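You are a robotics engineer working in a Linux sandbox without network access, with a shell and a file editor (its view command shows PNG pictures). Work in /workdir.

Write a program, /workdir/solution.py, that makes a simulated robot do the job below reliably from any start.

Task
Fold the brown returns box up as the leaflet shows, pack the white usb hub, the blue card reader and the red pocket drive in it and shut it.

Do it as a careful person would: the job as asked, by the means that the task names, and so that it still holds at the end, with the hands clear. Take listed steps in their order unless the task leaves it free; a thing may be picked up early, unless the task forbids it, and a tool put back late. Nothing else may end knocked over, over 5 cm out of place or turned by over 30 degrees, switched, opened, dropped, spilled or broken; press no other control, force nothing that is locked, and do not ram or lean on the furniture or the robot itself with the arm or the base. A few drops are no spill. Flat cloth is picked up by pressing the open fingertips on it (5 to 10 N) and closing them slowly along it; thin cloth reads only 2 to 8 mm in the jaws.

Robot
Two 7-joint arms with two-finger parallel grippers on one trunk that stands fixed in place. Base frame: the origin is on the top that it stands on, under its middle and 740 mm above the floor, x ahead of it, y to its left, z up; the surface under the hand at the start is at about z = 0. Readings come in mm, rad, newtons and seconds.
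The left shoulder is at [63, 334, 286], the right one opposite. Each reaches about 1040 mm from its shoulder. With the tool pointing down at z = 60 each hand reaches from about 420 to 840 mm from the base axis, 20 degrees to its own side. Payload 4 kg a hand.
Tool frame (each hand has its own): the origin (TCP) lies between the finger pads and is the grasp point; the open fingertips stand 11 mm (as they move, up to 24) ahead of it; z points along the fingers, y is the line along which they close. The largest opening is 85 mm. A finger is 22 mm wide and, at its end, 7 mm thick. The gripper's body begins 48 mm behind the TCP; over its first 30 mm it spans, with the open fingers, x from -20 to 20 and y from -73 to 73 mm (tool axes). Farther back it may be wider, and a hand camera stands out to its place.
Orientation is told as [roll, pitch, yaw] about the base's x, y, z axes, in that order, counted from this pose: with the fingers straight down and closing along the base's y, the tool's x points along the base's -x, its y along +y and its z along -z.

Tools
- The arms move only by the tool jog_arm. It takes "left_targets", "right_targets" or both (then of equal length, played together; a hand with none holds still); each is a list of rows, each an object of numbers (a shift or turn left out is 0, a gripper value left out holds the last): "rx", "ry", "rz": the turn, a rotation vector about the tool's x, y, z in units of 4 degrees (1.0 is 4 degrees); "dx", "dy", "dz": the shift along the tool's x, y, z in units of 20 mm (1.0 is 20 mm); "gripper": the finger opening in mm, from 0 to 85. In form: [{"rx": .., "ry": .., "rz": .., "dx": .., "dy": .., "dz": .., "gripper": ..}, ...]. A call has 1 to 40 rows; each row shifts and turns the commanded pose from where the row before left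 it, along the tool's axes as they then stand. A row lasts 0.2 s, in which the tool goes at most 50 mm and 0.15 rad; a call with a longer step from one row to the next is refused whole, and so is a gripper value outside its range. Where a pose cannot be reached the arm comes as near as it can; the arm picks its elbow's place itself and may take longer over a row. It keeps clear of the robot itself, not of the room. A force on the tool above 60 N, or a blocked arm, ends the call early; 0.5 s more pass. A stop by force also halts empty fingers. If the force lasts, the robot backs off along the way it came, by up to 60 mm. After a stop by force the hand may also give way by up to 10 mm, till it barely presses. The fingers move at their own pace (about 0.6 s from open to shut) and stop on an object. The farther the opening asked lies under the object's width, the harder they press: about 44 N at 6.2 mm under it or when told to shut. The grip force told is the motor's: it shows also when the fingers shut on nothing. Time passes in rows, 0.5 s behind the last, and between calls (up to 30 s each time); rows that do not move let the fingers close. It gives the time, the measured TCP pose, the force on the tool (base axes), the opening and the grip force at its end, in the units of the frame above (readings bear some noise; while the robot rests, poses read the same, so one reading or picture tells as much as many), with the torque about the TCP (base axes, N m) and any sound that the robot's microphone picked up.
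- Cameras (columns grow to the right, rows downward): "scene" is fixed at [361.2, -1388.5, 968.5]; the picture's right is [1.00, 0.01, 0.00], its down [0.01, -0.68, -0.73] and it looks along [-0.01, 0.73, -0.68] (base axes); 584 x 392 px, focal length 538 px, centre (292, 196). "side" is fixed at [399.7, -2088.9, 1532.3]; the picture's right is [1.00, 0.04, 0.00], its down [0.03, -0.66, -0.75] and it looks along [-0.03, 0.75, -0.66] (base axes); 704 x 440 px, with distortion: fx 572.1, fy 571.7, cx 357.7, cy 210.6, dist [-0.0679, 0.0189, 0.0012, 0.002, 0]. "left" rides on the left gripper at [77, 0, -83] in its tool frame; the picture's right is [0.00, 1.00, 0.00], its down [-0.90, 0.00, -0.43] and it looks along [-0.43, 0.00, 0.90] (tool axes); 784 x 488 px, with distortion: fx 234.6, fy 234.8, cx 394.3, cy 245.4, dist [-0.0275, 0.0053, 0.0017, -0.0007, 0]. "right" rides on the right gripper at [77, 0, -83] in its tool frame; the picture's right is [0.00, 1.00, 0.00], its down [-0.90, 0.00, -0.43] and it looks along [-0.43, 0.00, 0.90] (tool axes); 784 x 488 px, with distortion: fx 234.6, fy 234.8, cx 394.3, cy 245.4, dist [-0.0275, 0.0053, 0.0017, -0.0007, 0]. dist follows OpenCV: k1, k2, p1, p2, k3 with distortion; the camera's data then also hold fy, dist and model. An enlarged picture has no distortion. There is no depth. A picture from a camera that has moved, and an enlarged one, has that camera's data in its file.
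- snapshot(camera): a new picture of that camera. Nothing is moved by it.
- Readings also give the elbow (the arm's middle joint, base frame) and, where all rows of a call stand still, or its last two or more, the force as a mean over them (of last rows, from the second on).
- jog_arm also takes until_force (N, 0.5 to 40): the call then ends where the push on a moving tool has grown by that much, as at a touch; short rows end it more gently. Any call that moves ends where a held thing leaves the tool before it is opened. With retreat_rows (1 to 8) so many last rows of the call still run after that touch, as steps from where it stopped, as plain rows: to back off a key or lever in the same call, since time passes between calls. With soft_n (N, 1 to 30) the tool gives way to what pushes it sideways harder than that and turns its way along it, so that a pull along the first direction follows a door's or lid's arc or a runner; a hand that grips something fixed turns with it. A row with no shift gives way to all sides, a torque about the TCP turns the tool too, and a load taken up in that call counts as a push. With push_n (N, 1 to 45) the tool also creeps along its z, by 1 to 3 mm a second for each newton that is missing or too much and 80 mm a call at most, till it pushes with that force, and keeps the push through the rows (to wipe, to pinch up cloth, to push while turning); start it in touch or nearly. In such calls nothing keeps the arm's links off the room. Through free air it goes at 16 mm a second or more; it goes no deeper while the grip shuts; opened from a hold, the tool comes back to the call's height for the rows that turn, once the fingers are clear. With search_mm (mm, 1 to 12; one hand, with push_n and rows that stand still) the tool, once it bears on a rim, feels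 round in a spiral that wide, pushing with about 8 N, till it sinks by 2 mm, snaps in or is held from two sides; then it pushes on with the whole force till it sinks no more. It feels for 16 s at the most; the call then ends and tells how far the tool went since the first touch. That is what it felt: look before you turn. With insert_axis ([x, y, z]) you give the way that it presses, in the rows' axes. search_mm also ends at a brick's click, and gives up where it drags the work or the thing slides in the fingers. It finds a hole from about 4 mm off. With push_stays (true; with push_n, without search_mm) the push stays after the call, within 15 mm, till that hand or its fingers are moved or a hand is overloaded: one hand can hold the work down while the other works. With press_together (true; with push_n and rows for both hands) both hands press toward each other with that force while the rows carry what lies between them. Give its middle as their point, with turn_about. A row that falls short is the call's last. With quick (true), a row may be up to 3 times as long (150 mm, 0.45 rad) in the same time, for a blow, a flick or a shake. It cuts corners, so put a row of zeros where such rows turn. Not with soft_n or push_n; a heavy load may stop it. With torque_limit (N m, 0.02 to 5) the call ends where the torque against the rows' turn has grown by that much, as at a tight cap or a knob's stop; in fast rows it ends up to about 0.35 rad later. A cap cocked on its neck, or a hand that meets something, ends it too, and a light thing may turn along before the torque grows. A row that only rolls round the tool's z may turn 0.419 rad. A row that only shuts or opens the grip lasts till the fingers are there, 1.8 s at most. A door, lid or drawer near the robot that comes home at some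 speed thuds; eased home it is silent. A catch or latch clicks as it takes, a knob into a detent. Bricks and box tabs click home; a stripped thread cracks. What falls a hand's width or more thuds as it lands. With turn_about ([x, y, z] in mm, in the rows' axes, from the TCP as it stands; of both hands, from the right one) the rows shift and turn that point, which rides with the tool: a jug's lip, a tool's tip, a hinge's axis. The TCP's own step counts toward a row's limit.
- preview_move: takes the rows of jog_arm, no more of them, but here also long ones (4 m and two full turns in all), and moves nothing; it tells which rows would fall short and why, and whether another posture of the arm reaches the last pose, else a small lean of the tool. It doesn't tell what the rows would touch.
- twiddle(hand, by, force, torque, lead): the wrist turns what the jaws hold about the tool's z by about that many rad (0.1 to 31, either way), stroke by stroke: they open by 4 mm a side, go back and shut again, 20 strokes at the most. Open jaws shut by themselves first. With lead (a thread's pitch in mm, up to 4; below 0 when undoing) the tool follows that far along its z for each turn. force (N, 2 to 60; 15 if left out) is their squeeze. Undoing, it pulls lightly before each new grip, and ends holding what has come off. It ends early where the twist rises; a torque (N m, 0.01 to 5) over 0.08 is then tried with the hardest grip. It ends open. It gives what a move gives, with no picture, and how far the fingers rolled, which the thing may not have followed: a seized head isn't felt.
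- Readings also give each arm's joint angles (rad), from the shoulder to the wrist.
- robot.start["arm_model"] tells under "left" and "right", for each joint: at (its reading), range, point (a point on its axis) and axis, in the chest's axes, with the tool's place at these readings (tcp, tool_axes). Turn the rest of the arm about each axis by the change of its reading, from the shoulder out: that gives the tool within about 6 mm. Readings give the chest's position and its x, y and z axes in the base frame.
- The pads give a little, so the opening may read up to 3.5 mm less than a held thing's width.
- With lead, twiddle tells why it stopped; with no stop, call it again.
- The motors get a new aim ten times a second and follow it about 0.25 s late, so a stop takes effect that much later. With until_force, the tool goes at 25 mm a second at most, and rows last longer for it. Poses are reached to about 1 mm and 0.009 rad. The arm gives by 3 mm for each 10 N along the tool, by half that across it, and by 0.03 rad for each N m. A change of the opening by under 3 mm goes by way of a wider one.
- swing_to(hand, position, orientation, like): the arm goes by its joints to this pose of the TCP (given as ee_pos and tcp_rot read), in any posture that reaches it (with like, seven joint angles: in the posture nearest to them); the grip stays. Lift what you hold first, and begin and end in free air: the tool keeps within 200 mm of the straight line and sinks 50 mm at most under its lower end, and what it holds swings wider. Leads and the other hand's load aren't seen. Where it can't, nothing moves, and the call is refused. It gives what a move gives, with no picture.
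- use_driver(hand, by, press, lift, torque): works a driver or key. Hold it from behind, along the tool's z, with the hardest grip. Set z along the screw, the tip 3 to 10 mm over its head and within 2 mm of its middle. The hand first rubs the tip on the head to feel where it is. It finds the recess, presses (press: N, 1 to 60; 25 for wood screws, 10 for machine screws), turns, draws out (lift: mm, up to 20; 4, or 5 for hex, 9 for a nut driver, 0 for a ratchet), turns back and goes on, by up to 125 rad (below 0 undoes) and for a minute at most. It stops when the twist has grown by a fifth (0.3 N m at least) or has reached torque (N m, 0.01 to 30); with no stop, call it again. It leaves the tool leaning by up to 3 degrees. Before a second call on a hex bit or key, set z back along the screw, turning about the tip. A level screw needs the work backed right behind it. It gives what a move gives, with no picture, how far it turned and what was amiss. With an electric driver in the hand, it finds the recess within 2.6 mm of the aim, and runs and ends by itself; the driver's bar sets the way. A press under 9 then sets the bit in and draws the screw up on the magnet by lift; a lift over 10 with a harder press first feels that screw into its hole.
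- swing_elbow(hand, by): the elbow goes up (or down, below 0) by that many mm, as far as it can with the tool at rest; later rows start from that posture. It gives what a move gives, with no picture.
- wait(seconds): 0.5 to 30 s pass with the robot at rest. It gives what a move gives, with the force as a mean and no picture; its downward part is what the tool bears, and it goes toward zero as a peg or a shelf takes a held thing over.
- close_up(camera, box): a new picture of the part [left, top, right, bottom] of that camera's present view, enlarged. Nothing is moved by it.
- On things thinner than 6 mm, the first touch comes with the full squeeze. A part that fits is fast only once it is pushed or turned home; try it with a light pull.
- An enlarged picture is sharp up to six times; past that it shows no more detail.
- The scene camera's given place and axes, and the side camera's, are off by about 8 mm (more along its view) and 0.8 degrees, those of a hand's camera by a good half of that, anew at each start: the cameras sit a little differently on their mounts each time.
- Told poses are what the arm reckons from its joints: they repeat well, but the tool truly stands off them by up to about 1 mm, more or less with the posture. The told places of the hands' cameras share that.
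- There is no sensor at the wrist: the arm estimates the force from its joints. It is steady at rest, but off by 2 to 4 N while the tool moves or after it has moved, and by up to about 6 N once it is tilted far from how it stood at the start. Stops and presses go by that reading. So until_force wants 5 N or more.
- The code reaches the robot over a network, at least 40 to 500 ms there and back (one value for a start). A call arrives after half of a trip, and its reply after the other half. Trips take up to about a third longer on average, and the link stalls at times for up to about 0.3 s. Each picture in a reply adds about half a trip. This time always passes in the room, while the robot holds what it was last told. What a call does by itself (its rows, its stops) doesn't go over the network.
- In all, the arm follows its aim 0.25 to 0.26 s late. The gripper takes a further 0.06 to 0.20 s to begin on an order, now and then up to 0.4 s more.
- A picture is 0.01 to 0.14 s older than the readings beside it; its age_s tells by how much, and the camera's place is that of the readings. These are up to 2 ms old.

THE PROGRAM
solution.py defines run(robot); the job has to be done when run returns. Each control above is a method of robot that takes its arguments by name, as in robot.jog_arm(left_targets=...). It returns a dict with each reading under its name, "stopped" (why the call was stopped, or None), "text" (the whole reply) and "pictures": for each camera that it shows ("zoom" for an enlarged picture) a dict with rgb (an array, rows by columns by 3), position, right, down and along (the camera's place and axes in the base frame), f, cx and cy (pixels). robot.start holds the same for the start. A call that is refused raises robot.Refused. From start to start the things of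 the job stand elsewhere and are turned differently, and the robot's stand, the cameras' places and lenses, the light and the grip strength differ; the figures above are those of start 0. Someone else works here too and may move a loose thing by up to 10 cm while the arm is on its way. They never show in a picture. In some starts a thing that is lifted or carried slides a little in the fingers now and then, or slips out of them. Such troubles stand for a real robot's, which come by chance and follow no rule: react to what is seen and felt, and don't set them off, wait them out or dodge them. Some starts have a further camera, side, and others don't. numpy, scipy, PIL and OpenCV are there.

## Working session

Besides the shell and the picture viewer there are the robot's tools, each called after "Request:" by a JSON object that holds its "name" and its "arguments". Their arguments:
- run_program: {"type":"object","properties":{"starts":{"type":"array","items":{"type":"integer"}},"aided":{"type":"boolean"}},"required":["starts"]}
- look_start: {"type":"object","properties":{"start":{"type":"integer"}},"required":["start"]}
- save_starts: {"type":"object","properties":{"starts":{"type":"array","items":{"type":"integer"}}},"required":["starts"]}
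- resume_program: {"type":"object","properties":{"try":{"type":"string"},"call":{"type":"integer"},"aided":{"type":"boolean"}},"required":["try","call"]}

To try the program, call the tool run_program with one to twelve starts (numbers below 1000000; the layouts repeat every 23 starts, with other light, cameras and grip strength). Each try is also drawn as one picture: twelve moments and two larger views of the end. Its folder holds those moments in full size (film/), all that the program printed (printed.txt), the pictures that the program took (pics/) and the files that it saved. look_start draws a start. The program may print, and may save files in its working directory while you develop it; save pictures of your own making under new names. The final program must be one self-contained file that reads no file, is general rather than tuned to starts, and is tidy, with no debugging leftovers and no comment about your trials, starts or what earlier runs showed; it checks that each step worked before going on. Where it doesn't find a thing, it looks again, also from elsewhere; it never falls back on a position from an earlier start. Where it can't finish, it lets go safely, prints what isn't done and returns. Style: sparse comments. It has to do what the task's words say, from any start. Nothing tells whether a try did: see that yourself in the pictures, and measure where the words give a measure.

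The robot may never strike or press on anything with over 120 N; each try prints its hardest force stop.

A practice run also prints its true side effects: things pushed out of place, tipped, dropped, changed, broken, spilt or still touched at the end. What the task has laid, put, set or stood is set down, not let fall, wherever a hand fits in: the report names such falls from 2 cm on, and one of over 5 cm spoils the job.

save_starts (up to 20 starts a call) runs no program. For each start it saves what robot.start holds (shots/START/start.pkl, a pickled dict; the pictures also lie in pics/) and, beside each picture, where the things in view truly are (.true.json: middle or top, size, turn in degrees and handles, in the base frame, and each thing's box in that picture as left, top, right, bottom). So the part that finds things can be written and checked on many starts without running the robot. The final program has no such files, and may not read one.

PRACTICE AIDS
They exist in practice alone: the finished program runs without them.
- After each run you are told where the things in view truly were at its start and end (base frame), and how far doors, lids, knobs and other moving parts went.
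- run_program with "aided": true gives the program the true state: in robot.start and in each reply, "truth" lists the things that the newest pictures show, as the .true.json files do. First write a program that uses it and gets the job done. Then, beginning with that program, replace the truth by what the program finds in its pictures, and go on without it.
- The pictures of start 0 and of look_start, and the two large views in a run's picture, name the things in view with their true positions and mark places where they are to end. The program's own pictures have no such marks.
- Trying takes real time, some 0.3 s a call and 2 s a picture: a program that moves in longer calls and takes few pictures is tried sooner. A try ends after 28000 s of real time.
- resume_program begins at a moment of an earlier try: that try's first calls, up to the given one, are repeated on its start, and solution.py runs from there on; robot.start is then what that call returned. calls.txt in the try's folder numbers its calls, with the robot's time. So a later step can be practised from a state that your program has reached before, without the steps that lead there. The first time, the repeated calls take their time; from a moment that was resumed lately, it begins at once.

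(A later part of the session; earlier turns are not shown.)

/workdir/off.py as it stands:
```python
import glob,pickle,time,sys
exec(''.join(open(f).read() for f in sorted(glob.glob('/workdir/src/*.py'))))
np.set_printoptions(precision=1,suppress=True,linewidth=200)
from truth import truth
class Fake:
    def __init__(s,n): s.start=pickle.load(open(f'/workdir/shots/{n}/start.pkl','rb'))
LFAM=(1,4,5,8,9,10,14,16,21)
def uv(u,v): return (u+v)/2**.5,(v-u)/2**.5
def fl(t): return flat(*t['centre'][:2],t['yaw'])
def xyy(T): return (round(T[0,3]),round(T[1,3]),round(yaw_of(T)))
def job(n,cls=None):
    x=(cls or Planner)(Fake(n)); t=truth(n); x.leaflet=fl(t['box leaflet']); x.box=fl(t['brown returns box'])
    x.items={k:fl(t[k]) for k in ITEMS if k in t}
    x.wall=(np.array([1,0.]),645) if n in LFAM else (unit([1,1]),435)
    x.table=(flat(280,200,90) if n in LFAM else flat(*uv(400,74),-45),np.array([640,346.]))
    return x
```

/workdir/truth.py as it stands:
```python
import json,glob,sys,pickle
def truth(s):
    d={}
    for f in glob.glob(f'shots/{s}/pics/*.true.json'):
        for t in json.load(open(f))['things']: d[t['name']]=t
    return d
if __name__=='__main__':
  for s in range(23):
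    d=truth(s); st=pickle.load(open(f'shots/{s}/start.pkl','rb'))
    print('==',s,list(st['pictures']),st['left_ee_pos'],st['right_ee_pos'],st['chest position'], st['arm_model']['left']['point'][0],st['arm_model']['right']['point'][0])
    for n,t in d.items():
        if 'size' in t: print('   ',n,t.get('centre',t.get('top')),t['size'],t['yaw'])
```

```bash
cd /workdir && wc -l src/*.py dev.py off.py && cat m && cat src/a_geom.py src/b_arm.py src/c_blank.py
```

```text
  100 src/a_geom.py
  108 src/b_arm.py
   81 src/c_blank.py
  244 src/d_cell.py
  385 src/e_folds.py
  141 src/f_plan.py
   69 src/g_eyes.py
  253 src/h_job.py
   66 dev.py
   16 off.py
 1463 total
#!/usr/bin/env python3
"""m [truth|eyes|final] [peek] [try call]: builds solution.py"""
import sys,glob,re,base64,py_compile,os
os.chdir('/workdir'); a=sys.argv[1:]
src=''.join(open(f).read() for f in sorted(glob.glob('src/*.py')))
if a[0]=='final':
    src=re.sub(r'^ *(job|self)\.trace\(.*\n','',src,flags=re.M)
else:
    res=None; t=[x for x in a if re.match(r'\d+(_start\d+)?$',x)]
    if t:
        d=glob.glob('runs/%03d_*'%int(t[0].split('_')[0]))[0]; print(d); res=base64.b64encode(open(glob.glob(d+'/**/state_%s.pkl'%t[1],recursive=True)[0],'rb').read()).decode()
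    src+=open('dev.py').read()+'\nPEEK=%r\nSTOP=None\nRESUME=%r\n'%('peek' in a,res)
    src+='class X(Dev,%sJob): pass\ndef run(robot): dev_run(robot,X)\n'%('Truth,' if a[0]=='truth' else '')
    if 'exp' in a: src+=open('e1.py').read()
open('solution.py','w').write(src); py_compile.compile('solution.py',doraise=True)
import re
from functools import partial
from itertools import product

import cv2
import numpy as np
from scipy.optimize import least_squares
from scipy.sparse import coo_matrix
from scipy.sparse.csgraph import dijkstra
from scipy.spatial.transform import Rotation as Rot

HANDS = ('left', 'right')
EX, EY, EZ = np.eye(3)
TOOL_DOWN = np.diag([-1., 1., -1.])


class Failed(Exception):
    pass


def unit(v):
    v = np.asarray(v, float)
    return v / np.linalg.norm(v, axis=-1, keepdims=True)


def rigid(R, p):
    T = np.eye(4)
    T[:3, :3], T[:3, 3] = R, p
    return T


def shift(x=0., y=0., z=0.):
    return rigid(np.eye(3), (x, y, z))


def turn(axis, deg, about=(0., 0., 0.)):
    R = cv2.Rodrigues(unit(axis) * np.radians(deg))[0]
    return rigid(R, about - R @ np.asarray(about, float))


def flat(x, y, yaw):
    return shift(x, y) @ turn(EZ, yaw)


def raised(T, height):
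    return shift(z=height) @ T


def yaw_of(T):
    return np.degrees(np.arctan2(T[1, 0], T[0, 0]))


def apply(T, P):
    return np.asarray(P, float) @ T[:3, :3].T + T[:3, 3]


def inv(T):
    return rigid(T[:3, :3].T, -T[:3, :3].T @ T[:3, 3])


def tool(p, z, x):
    z = unit(z)
    x = unit(np.asarray(x, float) - z * (z @ np.asarray(x, float)))
    return rigid(np.stack([x, np.cross(z, x), z], 1), p)


def apart(A, B):
    return np.linalg.norm(B[:3, 3] - A[:3, 3]), Rot.from_matrix(A[:3, :3].T @ B[:3, :3]).magnitude()


def between(A, B, n):
    spin = Rot.from_matrix(A[:3, :3].T @ B[:3, :3]).as_rotvec()
    return [rigid(A[:3, :3] @ cv2.Rodrigues(spin * t)[0], A[:3, 3] + (B[:3, 3] - A[:3, 3]) * t)
            for t in np.arange(1, n + 1) / n]


def tip(opening):
    """How far the fingertips stand ahead of the TCP."""
    return np.sqrt(57.5 ** 2 - (37 - (85.4 - opening) / 2) ** 2) - 33.3


def segment_distance(P, a, b):
    a, d = np.asarray(a, float), np.subtract(b, a)
    t = np.clip((P - a) @ d / (d @ d), 0, 1)
    return np.linalg.norm(P - a - t[..., None] * d, axis=-1)


def block_distance(P, frame, low, high):
    local = apply(inv(frame), P)
    return np.linalg.norm(local - np.clip(local, low, high), axis=-1)


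def sphere_gap(A, r, B, s):
    """Least gap between each set of balls A (..., k, 3) and the balls B (n, 3)."""
    far = np.sum(A * A, -1)[..., None] + np.sum(B * B, -1) - 2 * A @ B.T
    return (np.sqrt(np.maximum(far, 0)) - r[:, None] - s).min((-1, -2))


def other(hand):
    return HANDS[hand == 'left']


def hand_spheres(opening):
    """Rows of x, y, z, radius in the tool frame."""
    half, ahead = opening / 2, tip(opening)
    balls = [(0, 0, -70, 30), (0, 0, -110, 43), (0, 0, -150, 45), (0, 0, -195, 47), (0, 0, -240, 47),
             (85, 0, -97, 22), (55, 0, -108, 14), (-45, 0, -105, 30), (56, -24, -168, 26), (56, 24, -168, 26)]
    for s in (-1, 1):
        balls += [(0, s * (half + 4), ahead - 13, 12), (0, s * (half + 12), ahead - 40, 19),
                  (0, s * (34 + .22 * opening), -48, 23)]
    return np.array(balls, float)


def placed_spheres(poses, opening):
    balls = hand_spheres(opening)
    return balls[:, :3] @ poses[..., :3, :3].swapaxes(-1, -2) + poses[..., None, :3, 3], balls[:, 3]


class Arm:
    LINKS = [(1, 3, t, 50) for t in (0, .17, .34, .5, .67, .84, 1)] + \
            [(3, 5, t, 47) for t in (.2, .4, .6, .8, 1)] + [(0, 1, t, 48) for t in (-1.1, -.6, 0, .5)]

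    def __init__(self, model, chest):
        self.at = np.array(model['at'])
        self.low, self.high = np.array(model['range']).T
        self.points = np.array(model['point'] + [model['tcp']]) + chest
        self.axes = unit(model['axis'])
        self.tool_axes = Rot.from_matrix(np.array(model['tool_axes']).T).as_matrix()
        self.skew = np.array([np.cross(np.eye(3), a) for a in self.axes])
        self.skew2 = self.skew @ self.skew
        self.base = self.points[0] * (1, 1, 0)

    def forward(self, q):
        d = (q - self.at)[..., None, None]
        E = np.eye(3) + np.sin(d) * self.skew + (1 - np.cos(d)) * self.skew2
        P, A, R = np.empty((len(q), 8, 3)), np.empty((len(q), 7, 3)), np.eye(3)
        P[:, 0] = self.points[0]
        for i in range(7):
            A[:, i] = R @ self.axes[i]
            R = R @ E[:, i]
            P[:, i + 1] = P[:, i] + R @ (self.points[i + 1] - self.points[i])
        return P, A, R @ self.tool_axes

    def inverse(self, q, T, steps):
        """Least joint motion to the poses T, as the arm's own control does it; the last joint is left free."""
        q, miss, live = q.copy(), np.zeros(len(q)), np.arange(len(q))
        low, high = np.append(self.low[:6] + .08, -99), np.append(self.high[:6] - .08, 99)
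        for _ in range(steps):
            P, A, R = self.forward(q[live])
            e = np.hstack([(T[live, :3, 3] - P[:, 7]) / 300,
                           Rot.from_matrix(T[live, :3, :3] @ R.transpose(0, 2, 1)).as_rotvec()])
            miss[live] = np.linalg.norm(e, axis=1)
            go = miss[live] > 3e-3
            live, P, A, e = live[go], P[go], A[go], e[go]
            if not len(live):
                break
            e /= np.maximum(1, miss[live] / .6)[:, None]
            J = np.concatenate([np.cross(A, P[:, 7:] - P[:, :7]) / 300, A], 2)
            dq = J @ np.linalg.solve(J.transpose(0, 2, 1) @ J + 2e-3 * np.eye(6), e[..., None])
            q[live] = np.clip(q[live] + dq[..., 0], low, high)
        return q, miss

    def seed(self, T, swivel):
        wrist = T[:, :3, 3] - 310 * T[:, :3, 2] - self.base
        sense = self.axes[0, 2]
        q = np.tile([0, .6, 0, 1.4, 0, 1.1, 0], (len(T), 1))
        q[:, 0] = sense * (np.arctan2(wrist[:, 1], wrist[:, 0]) + swivel * .7)
        q[:, 2], q[:, 4] = -sense * swivel, sense * swivel * .5
        for _ in range(2):
            _, A, R = self.forward(q)
            x, want = R[:, :, 0], T[:, :3, 0]
            q[:, 6] += np.arctan2(np.sum(np.cross(x, want) * A[:, 6], 1), np.sum(x * want, 1))
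        return q

    def follow(self, paths, swivel=0., start=None):
        """Joint angles along paths (n, steps, 4, 4), and the room that each leaves to the joints' ends."""
        q = self.seed(paths[:, 0], swivel) if start is None else np.tile(start, (len(paths), 1))
        Q, alive = np.zeros(paths.shape[:2] + (7,)), np.ones(len(paths), bool)
        for i in range(paths.shape[1]):
            if alive.any():
                q[alive], miss = self.inverse(q[alive], paths[alive, i], 8 if i else 25)
                alive[alive] = miss < .01
            Q[:, i] = q
        if start is None:
            Q[..., 6] -= np.round((Q[..., 6].max(1) + Q[..., 6].min(1)) / (4 * np.pi))[:, None] * 2 * np.pi
        room = np.minimum(Q - self.low - (0, 0, 0, .25, 0, 0, 0), self.high - Q).min((1, 2))
        return Q, np.where(alive, room, -9)

    def spheres(self, q, opening):
        """Centres (..., k, 3) and radii (k) of the balls that stand for the hand and the arm."""
        P, _, R = self.forward(q.reshape(-1, 7))
        balls = hand_spheres(opening)
        hand = P[:, 7:] + balls[:, :3] @ R.transpose(0, 2, 1)
        links = np.stack([P[:, a] + t * (P[:, b] - P[:, a]) for a, b, t, _ in self.LINKS], 1)
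        centres = np.concatenate([hand, links], 1)
        return centres.reshape(q.shape[:-1] + (-1, 3)), np.append(balls[:, 3], [l[3] for l in self.LINKS])


MAST = [((0, 0, 0), (0, 0, 50), 52), ((-100, 0, 85), (50, 0, 85), 42), ((0, 0, 100), (-130, 0, 700), 30),
        ((-110, -30, 730), (-110, 30, 730), 65)]


def leaflet_distance(P, frame):
    x, y, z = np.moveaxis(apply(inv(frame), P), -1, 0)
    across = np.stack([y, z], -1)
    side = np.minimum(segment_distance(across, (-97, 0), (60, 265)), segment_distance(across, (97, 0), (60, 265)))
    side = np.where((y < 97) & (z < (y + 97) * 1.69), 0, side)
    return np.hypot(np.maximum(np.abs(x) - 210, 0), side)


BOARD = 3.


def mirrored(points, s):
    return [(s * x, y) for x, y in points]


def symmetric(half):
    return half + mirrored(half[::-1], -1)


def make_panels():
    """name: parent, a point of the crease, the way outward, outline; all in the flat blank."""
    panels = {
        'base': (None, (0, 0), (0, 1), symmetric([(96.5, -81.5), (96.5, 81.5)])),
        'front': ('base', (0, -81.5), (0, -1), symmetric([(96.5, -81.5), (96.5, -134.5)])),
        'rim': ('front', (0, -134.5), (0, -1), symmetric([(96.5, -134.5), (96.5, -141.2)])),
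        'inner': ('rim', (0, -141.2), (0, -1), symmetric([(94, -141.2), (94, -193.4)])),
        'back': ('base', (0, 81.5), (0, 1), symmetric([(96.5, 81.5), (96.5, 134.6)])),
        'lid': ('back', (0, 134.6), (0, 1), symmetric([(92, 134.6), (92, 287.8)])),
        'flap': ('lid', (0, 287.8), (0, 1), symmetric([(87, 287.8), (76, 331.6)]))}
    for s in (-1, 1):
        panels['side', s] = ('base', (s * 96.5, 0), (s, 0),
                             mirrored([(96.5, -78), (150, -78), (150, 78), (96.5, 78)], s))
        panels['wing', s] = ('lid', (s * 92, 227), (s, 0),
                             mirrored([(92, 141), (100, 143), (110, 150), (119, 160), (128, 175), (137, 192), (137, 266),
                                       (92, 283)], s))
        for e in (-1, 1):
            panels['ear', s, e] = (('side', s), (s * 123, e * 78), (0, e),
                                   mirrored([(100, e * 78), (149, e * 78), (146, e * 137), (103, e * 137)], s))
    return panels


PANELS = make_panels()
FLAT = dict.fromkeys(PANELS, 0.)


def crease_turn(name, deg):
    _, point, out, _ = PANELS[name]
    return turn(np.cross((*out, 0), EZ), deg, (*point, BOARD / 2))


def panel_frame(name, folds):
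    """Takes points of the flat blank to where that panel's points are with these folds."""
    if name == 'base':
        return np.eye(4)
    return panel_frame(PANELS[name][0], folds) @ crease_turn(name, folds.get(name, 0.))


def panel_gap(C, r, names, box, folds, fingers=False):
    """Least gap between a hand's balls (..., k, 3) and the panels; the fingers count only if asked for."""
    counted = r > (0 if fingers else 20)
    gap = np.full(C.shape[:-2], 99.)
    for name in names:
        outline = np.array(PANELS[name][3])
        distance = block_distance(C[..., counted, :], box @ panel_frame(name, folds),
                                  np.append(outline.min(0), 0), np.append(outline.max(0), BOARD))
        gap = np.minimum(gap, (distance - r[counted]).min(-1) + (-10 if fingers else 15))
    return gap


def outline_points(folds):
    """Points along the edges of all panels."""
    points = []
    for name, (*_, outline) in PANELS.items():
        for a, b in zip(outline, outline[1:] + outline[:1]):
            edge = np.linspace((*a, 0), (*b, 0), 1 + int(np.hypot(*np.subtract(a, b)) / 45), endpoint=False)
            points.append(apply(panel_frame(name, folds), edge))
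    return np.concatenate(points)


# length, width, height, and the item's place in the box
ITEMS = {'red pocket drive': (85, 50, 16, (-39, -6)), 'blue card reader': (70, 42, 17, (45, -6)),
         'white usb hub': (95, 32, 18, (0, 50))}


def item_distance(P, name, frame):
    length, width, height, _ = ITEMS[name]
    return block_distance(P, frame, (-length / 2, -width / 2, 0), (length / 2, width / 2, height))
```

```bash
cd /workdir && cat src/d_cell.py src/g_eyes.py
```

```text
SAFE = 25
NOWHERE = np.zeros((0, 3))


class Cell:
    """The robot, with what is known of the room around it."""

    def __init__(self, robot):
        self.robot = robot
        self.state = dict(robot.start)
        self.arms = {h: Arm(robot.start['arm_model'][h], robot.start['chest position']) for h in HANDS}
        self.aim = {h: self.pose(h) for h in HANDS}
        self.asked = dict.fromkeys(HANDS, 85)
        self.table = self.wall = self.leaflet = self.box = None
        self.folds, self.items = dict(FLAT), {}
        self.clicks = 0

    def note(self, reply):
        self.state.update(reply)
        self.clicks += reply['text'].count('click')
        return reply

    def pose(self, hand):
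        R = Rot.from_euler('xyz', self.state[hand + '_tcp_rot']).as_matrix() @ TOOL_DOWN
        return rigid(R, self.state[hand + '_ee_pos'])

    def joints(self, hand):
        return np.array(self.state[hand + '_joint angles'])

    def force(self, hand):
        return np.array(self.state[hand + '_ft_force'])

    def opening(self, hand):
        return self.state[hand + '_opening']

    def rows(self, hand, way):
        rows = []
        for a, b in zip([self.aim[hand]] + way, way):
            d = inv(a) @ b
            values = [*d[:3, 3] / 20, *np.degrees(Rot.from_matrix(d[:3, :3]).as_rotvec()) / 4]
            rows.append(dict(zip(('dx', 'dy', 'dz', 'rx', 'ry', 'rz'), map(float, values))))
        return rows

    def attempt(self, hand, way, opening=None, pace=(30, .12), holding=False, **options):
        """Takes the hand through the poses; tells why it stopped early, if it did."""
        way, steps, grips = list(way), [], []
        for i, (a, b) in enumerate(zip([self.aim[hand]] + way, way)):
            length, angle = apart(a, b)
            part = between(a, b, max(1, int(np.ceil(max(length / pace[0], angle / pace[1])))))
            steps += part
            grips += [None if opening is None else float(np.resize(opening, len(way))[i])] * len(part)
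        while steps:
            rows = self.rows(hand, steps[:40])
            for row, grip in zip(rows, grips):
                if grip is not None and grip != self.asked[hand] or grip is not None and row is rows[0]:
                    row['gripper'] = self.asked[hand] = grip
            reply = self.note(self.robot.jog_arm(**{hand + '_targets': rows}, **options))
            stopped = reply['stopped'] or ('out of reach' if 'out of reach' in reply['text'] else None)
            self.aim[hand] = self.pose(hand) if stopped or 'push_n' in options else steps[len(rows) - 1]
            if stopped and (holding or 'left the tool' not in stopped):
                return stopped
            if stopped:
                done = max(0, int(re.search(r'row (\d+)', stopped + ' row 2').group(1)) - 1)
                return self.attempt(hand, steps[done:], None if opening is None else grips[done:], pace, **options)
            steps, grips = steps[40:], grips[40:]

    def move(self, hand, way, *args, **options):
        stopped = self.attempt(hand, way, *args, **options)
        if stopped:
            raise Failed('the %s hand was stopped: %s' % (hand, stopped[:80]))

    def grip(self, hand, opening):
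        if opening != self.asked[hand]:
            self.move(hand, [self.aim[hand]], opening)
        return self.opening(hand)

    def wait(self, seconds):
        self.note(self.robot.wait(seconds=float(seconds)))

    def touch(self, hand, T, beyond=6):
        """Comes down onto what lies under the pose; tells how much higher than expected it is."""
        self.move(hand, [raised(T, 25), raised(T, 5)])
        if not self.attempt(hand, [raised(T, -beyond)], pace=(1.5, .1), until_force=5):
            raise Failed('nothing felt under the %s hand' % hand)
        return self.pose(hand)[2, 3] - T[2, 3]

    def press(self, hand, force, stays=True):
        down = self.aim[hand][:3, :3].T @ -EZ
        return self.attempt(hand, [self.aim[hand]] * 8, push_n=force, push_stays=stays, insert_axis=down.tolist())

    def leave(self, hand, height=45):
        T = raised(self.pose(hand), height)
        self.move(hand, [T, T @ shift(z=-55)])

    def swing(self, hand, T, q):
        turned = Rot.from_matrix(T[:3, :3] @ TOOL_DOWN).as_euler('xyz')
        try:
            reply = self.note(self.robot.swing_to(hand=hand, position=T[:3, 3].tolist(), orientation=turned.tolist(),
                                                  like=q.tolist()))
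        except self.robot.Refused:
            P, _, R = self.arms[hand].forward(np.linspace(self.joints(hand), q, 9)[1:-1])
            return self.move(hand, [rigid(r, p) for r, p in zip(R, P[:, 7])] + [T])
        self.aim[hand] = self.pose(hand) if reply['stopped'] else T
        if reply['stopped']:
            raise Failed('the %s arm was stopped on its way' % hand)

    def room_gap(self, hand, C, r):
        """Least gap between an arm's balls and the table, the wall, the leaflet and the robot's own stand."""
        C, r = C[..., :-4, :], r[:-4]
        own = self.arms[hand].base
        gaps = [segment_distance(C, a, b) - r - size for a, b, size in MAST]
        gaps += [segment_distance(C[..., :16, :], own, own + 290 * EZ) - r[:16] - 60, (C[..., 2] - r + 15)[..., r > 20]]
        if self.wall is not None:
            gaps.append(self.wall[1] - C[..., :2] @ self.wall[0] - r)
        if self.leaflet is not None:
            gaps.append(leaflet_distance(C, self.leaflet) - r)
        return np.min([gap.min(-1) for gap in gaps], 0)

    def mutual(self, hand, Q, opening, other_q=None, other_opening=None):
        if other_q is None:
            other_q, other_opening = self.joints(other(hand)), self.opening(other(hand))
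        return sphere_gap(*self.arms[hand].spheres(Q, opening), *self.arms[other(hand)].spheres(other_q, other_opening))

    def free_space(self, hand, Q):
        """Least gap between the arm at the joint angles Q and everything else."""
        C, r = self.arms[hand].spheres(Q, self.opening(hand))
        gaps = [self.room_gap(hand, C, r), self.mutual(hand, Q, self.opening(hand)) - 8, (C[..., :16, 2] - r[:16]).min(-1) - 25]
        if self.box is not None:
            gaps.append(panel_gap(C[..., :16, :], r[:16], PANELS, self.box, self.folds, fingers=True))
        return np.min(gaps, 0)

    def rate(self, hand, ways, opening, panels=(), swivels=(0, -.6, .6)):
        """Joint angles and margin in mm for each way, once for each place of the elbow."""
        paths = np.concatenate([ways] * len(swivels))
        Q, room = self.arms[hand].follow(paths, np.repeat(swivels, len(ways)))
        margin = np.minimum(room * 150, 35)
        good = margin > 0
        if good.any():
            C, r = self.arms[hand].spheres(Q[good], opening)
            gap = np.minimum(self.room_gap(hand, C, r), panel_gap(C[..., :16, :], r[:16], panels, self.box, self.folds))
            margin[good] = np.minimum(margin[good], gap.min(1))
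        return Q, margin - np.repeat(np.abs(swivels), len(ways)) * 3

    def can_swing(self, hand, a, b):
        """Whether the way by the joints from a to b is free, or at least nowhere tighter than at its ends."""
        length = np.abs(b - a)[:6].max() + np.abs(b - a)[6] / 4
        t = np.linspace(0, 1, 4 + int(length / .07))
        Q = a + (b - a) * t[:, None]
        tcp = self.arms[hand].forward(Q)[0][:, 7]
        if tcp[:, 2].min() < min(tcp[0, 2], tcp[-1, 2]) - 35 or segment_distance(tcp, tcp[0], tcp[-1] + 1e-3).max() > 150:
            return False
        gap = self.free_space(hand, Q)
        needed = np.minimum(SAFE, np.minimum(gap[0] + 40 * length * t, gap[-1] + 40 * length * (1 - t)))
        return bool((gap > needed - 3).all())

    def route(self, hand, a, b):
        """Postures between a and b, from two trees that grow toward each other; None if none are found."""
        if self.can_swing(hand, a, b):
            return []
        arm, rng = self.arms[hand], np.random.default_rng(1)
        trees = [[[a]], [[b]]]
        for i in range(900):
            mine, theirs = trees[i % 2], trees[1 - i % 2]
            branch = mine[rng.integers(len(mine)) * (rng.random() < .7)]
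            q = branch[-1] + ((b, a)[i % 2] - branch[-1]) * rng.uniform(0, .7, 7) * rng.integers(2)
            q = q + rng.normal(0, rng.uniform(0, .1 + i / 2500), 7)
            P, _, R = arm.forward(q[None])
            Q, room = arm.follow(rigid(R[0], P[0, 7] + EZ * rng.uniform(0, 200))[None, None], start=q)
            q = Q[0, 0]
            if room[0] < .08 or self.free_space(hand, Q[0])[0] < SAFE + 10 or not self.can_swing(hand, branch[-1], q):
                continue
            mine.append(branch + [q])
            for rest in sorted(theirs, key=lambda r: np.abs(r[-1] - q).max() + len(r) / 3)[:3]:
                if self.can_swing(hand, q, rest[-1]):
                    way = (mine[-1] + rest[::-1])[::-1 if i % 2 else 1]
                    for k in range(len(way) - 2, 0, -1):
                        if self.can_swing(hand, way[k - 1], way[k + 1]):
                            del way[k]
                    return way[1:-1]

    def travel(self, hand, T, q, alone=False):
        """Goes to the pose T in the posture q by a free way, for which the other arm may have to draw back."""
        vias = self.route(hand, self.joints(hand), q)
        if vias is None and not alone:
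            self.make_way(other(hand), np.linspace(self.joints(hand), q, 8), 150, alone=True)
            vias = self.route(hand, self.joints(hand), q)
        if vias is None:
            raise Failed('no free way for the %s hand' % hand)
        for via in vias:
            P, _, R = self.arms[hand].forward(via[None])
            self.swing(hand, rigid(R[0], P[0, 7]), via)
        self.swing(hand, T, q)

    def make_way(self, hand, postures, wanted=50, points=NOWHERE, alone=False):
        """Takes the hand to a near place that is clear of these postures of the other arm, and of these points."""
        arm, here = self.arms[hand], self.pose(hand)
        D, s = self.arms[other(hand)].spheres(np.array(postures), 85)
        D, s = np.vstack([D.reshape(-1, 3), points]), np.append(np.tile(s, len(postures)), np.zeros(len(points)))
        if sphere_gap(*arm.spheres(self.joints(hand), 85), D, s) > wanted * .6:
            return
        upright = tool(here[:3, 3], -EZ, here[:3, 0] + here[:3, 2] * 1e-3)
        goals = [turn(EZ, angle, arm.base) @ shift(*unit(here[:3, 3] * (1, 1, 0) - arm.base) * out + EZ * z) @ T
                 for angle in range(-90, 91, 15) for out in (-250, -120, 0, 120) for z in (40, 160, 280) for T in (here, upright)]
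        Q, room = arm.follow(np.array([between(here, T, 4) for T in goals]), start=self.joints(hand))
        Q = Q[:, -1]
        gap = np.minimum(sphere_gap(*arm.spheres(Q, 85), D, s), wanted)
        safe = np.minimum(self.free_space(hand, Q), room * 200)
        merit = np.where(safe > 15, gap + np.minimum(safe, 45) - 10 * np.abs(Q - self.joints(hand)).max(1), -1e3)
        order = np.argsort(-merit)
        if merit.max() < -999:
            raise Failed('the %s hand cannot make way' % hand)
        best = next((i for i in order[merit[order] > merit.max() - (60 if alone else 20)]
                     if self.can_swing(hand, self.joints(hand), Q[i])), order[0])
        self.travel(hand, goals[best], Q[best], alone)

    def travel_both(self, goals):
        first = max(HANDS, key=lambda h: self.mutual(h, goals[h][1], self.opening(h)))
        self.make_way(other(first), [goals[first][1]], 30)
        self.travel(first, *goals[first])
        self.travel(other(first), *goals[other(first)])
        if apart(self.aim[first], goals[first][0])[0] > 1:
            self.travel(first, *goals[first], alone=True)

    def choose(self, ways, opening, panels=(), costs=0., hands=HANDS):
        """The best of the ways for one hand: its merit, the hand, the way's number and the joint angles along it."""
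        best = None
        for hand in hands:
            Q, margin = self.rate(hand, ways, opening, panels)
            merit = margin - 2 * np.abs(Q[:, 0] - self.joints(hand)).max(1) - np.resize(costs, len(Q))
            for i in np.nonzero(margin > 3)[0][np.argsort(-merit[margin > 3])][:8]:
                stand = self.arms[other(hand)].base
                C, r = self.arms[hand].spheres(Q[i], opening)
                free = (segment_distance(C, stand, stand + 290 * EZ) - r).min() > 75
                if free and (best is None or merit[i] > best[0]):
                    best = merit[i], hand, i % len(ways), Q[i]
        return best

    def begin(self, hand, T, Q, opening, points=NOWHERE):
        """Clears the way Q of the other arm and goes to its first pose T."""
        self.make_way(other(hand), Q, points=points)
        self.grip(hand, opening)
        self.travel(hand, T, Q[0])


CAMERA = np.array([77., 0., -83.])


class Eyes(Planner):
    def shoot(self, hand):
        return self.note(self.robot.snapshot(camera=hand))['pictures'][hand]

    def rise(self, hand):
        here, arm = self.pose(hand), self.arms[hand]
        inward = unit(arm.base - here[:3, 3] * (1, 1, 0))
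        for height, back in product((180, 130, 80), (0, 60, 120, 180)):
            way = [raised(here, 70), shift(*inward * back + EZ * height) @ here]
            Q, room = arm.follow(np.array([way]), start=self.joints(hand))
            if room[0] > .15 and self.free_space(hand, Q[0]).min() > SAFE:
                return self.move(hand, way)

    def hover(self, frame, height, points, hands=HANDS, azimuths=range(0, 360, 30)):
        """Brings a camera over the frame's origin, with the other arm out of its view of the points."""
        ways, costs = [], []
        for x, y, azimuth in product((0, 90, -90, 180, -180), (0, 90, -90, 180, -180), azimuths):
            ways.append([frame @ shift(x, y, height) @ leaning(8, azimuth) @ shift(*-CAMERA)])
            costs.append(np.hypot(x, y) / 5 + 8 * abs(np.sin(np.radians(azimuth))))
        best = self.choose(np.array(ways), 85, PANELS if self.box is not None else (), costs, hands)
        if best is None:
            return None
        _, hand, i, Q = best
        cone = np.concatenate([points + t * (apply(ways[i][0], CAMERA) - points) for t in (.1, .35, .6)])
        cone = cone[np.linalg.norm((cone - self.arms[other(hand)].base)[:, :2], axis=1) > 200]
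        self.make_way(other(hand), Q, points=cone)
        self.travel(hand, ways[i][0], Q[0])
        self.grip(hand, 85)
        return hand

    def hover_over_box(self, **options):
        points = outline_points(self.folds)
        low, high = points.min(0), points.max(0)
        height = 230 + .32 * (high[1] - low[1]) + .6 * max(0, high[2] - 60)
        return self.hover(self.box @ shift(0, (low[1] + high[1]) / 4), height, apply(self.box, points), **options)

    def survey(self):
        for hand in HANDS:
            self.rise(hand)
        self.find_all([self.shoot(hand) for hand in HANDS])
        views = []
        for hand in HANDS:
            for middle in (0, 120, 240):
                if self.hover_over_box(hands=[hand], azimuths=range(middle - 30, middle + 31, 30)):
                    views.append(self.shoot(hand))
        self.calibrate(views)

    def overlook(self, expected=None):
        """Looks at the box from above; the expected folds may or may not have been made."""
        before, self.folds = self.folds, {**self.folds, **(expected or {})}
        hand = self.hover_over_box()
        self.fit_box([self.shoot(hand)], before)

    def glance(self):
        """Looks from where the hands are; tells whether the box is still where it was."""
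        before = self.box
        self.fit_box([self.shoot(hand) for hand in HANDS], self.folds)
        return self.distance(before, self.box) < 8

    def spot(self, name, hand):
        """Looks for an item with the hand that is over it; tells whether it is still where it was."""
        before = self.items[name]
        self.fit_items([self.shoot(hand)])
        return np.linalg.norm(self.items[name][:2, 3] - before[:2, 3]) < 15
```

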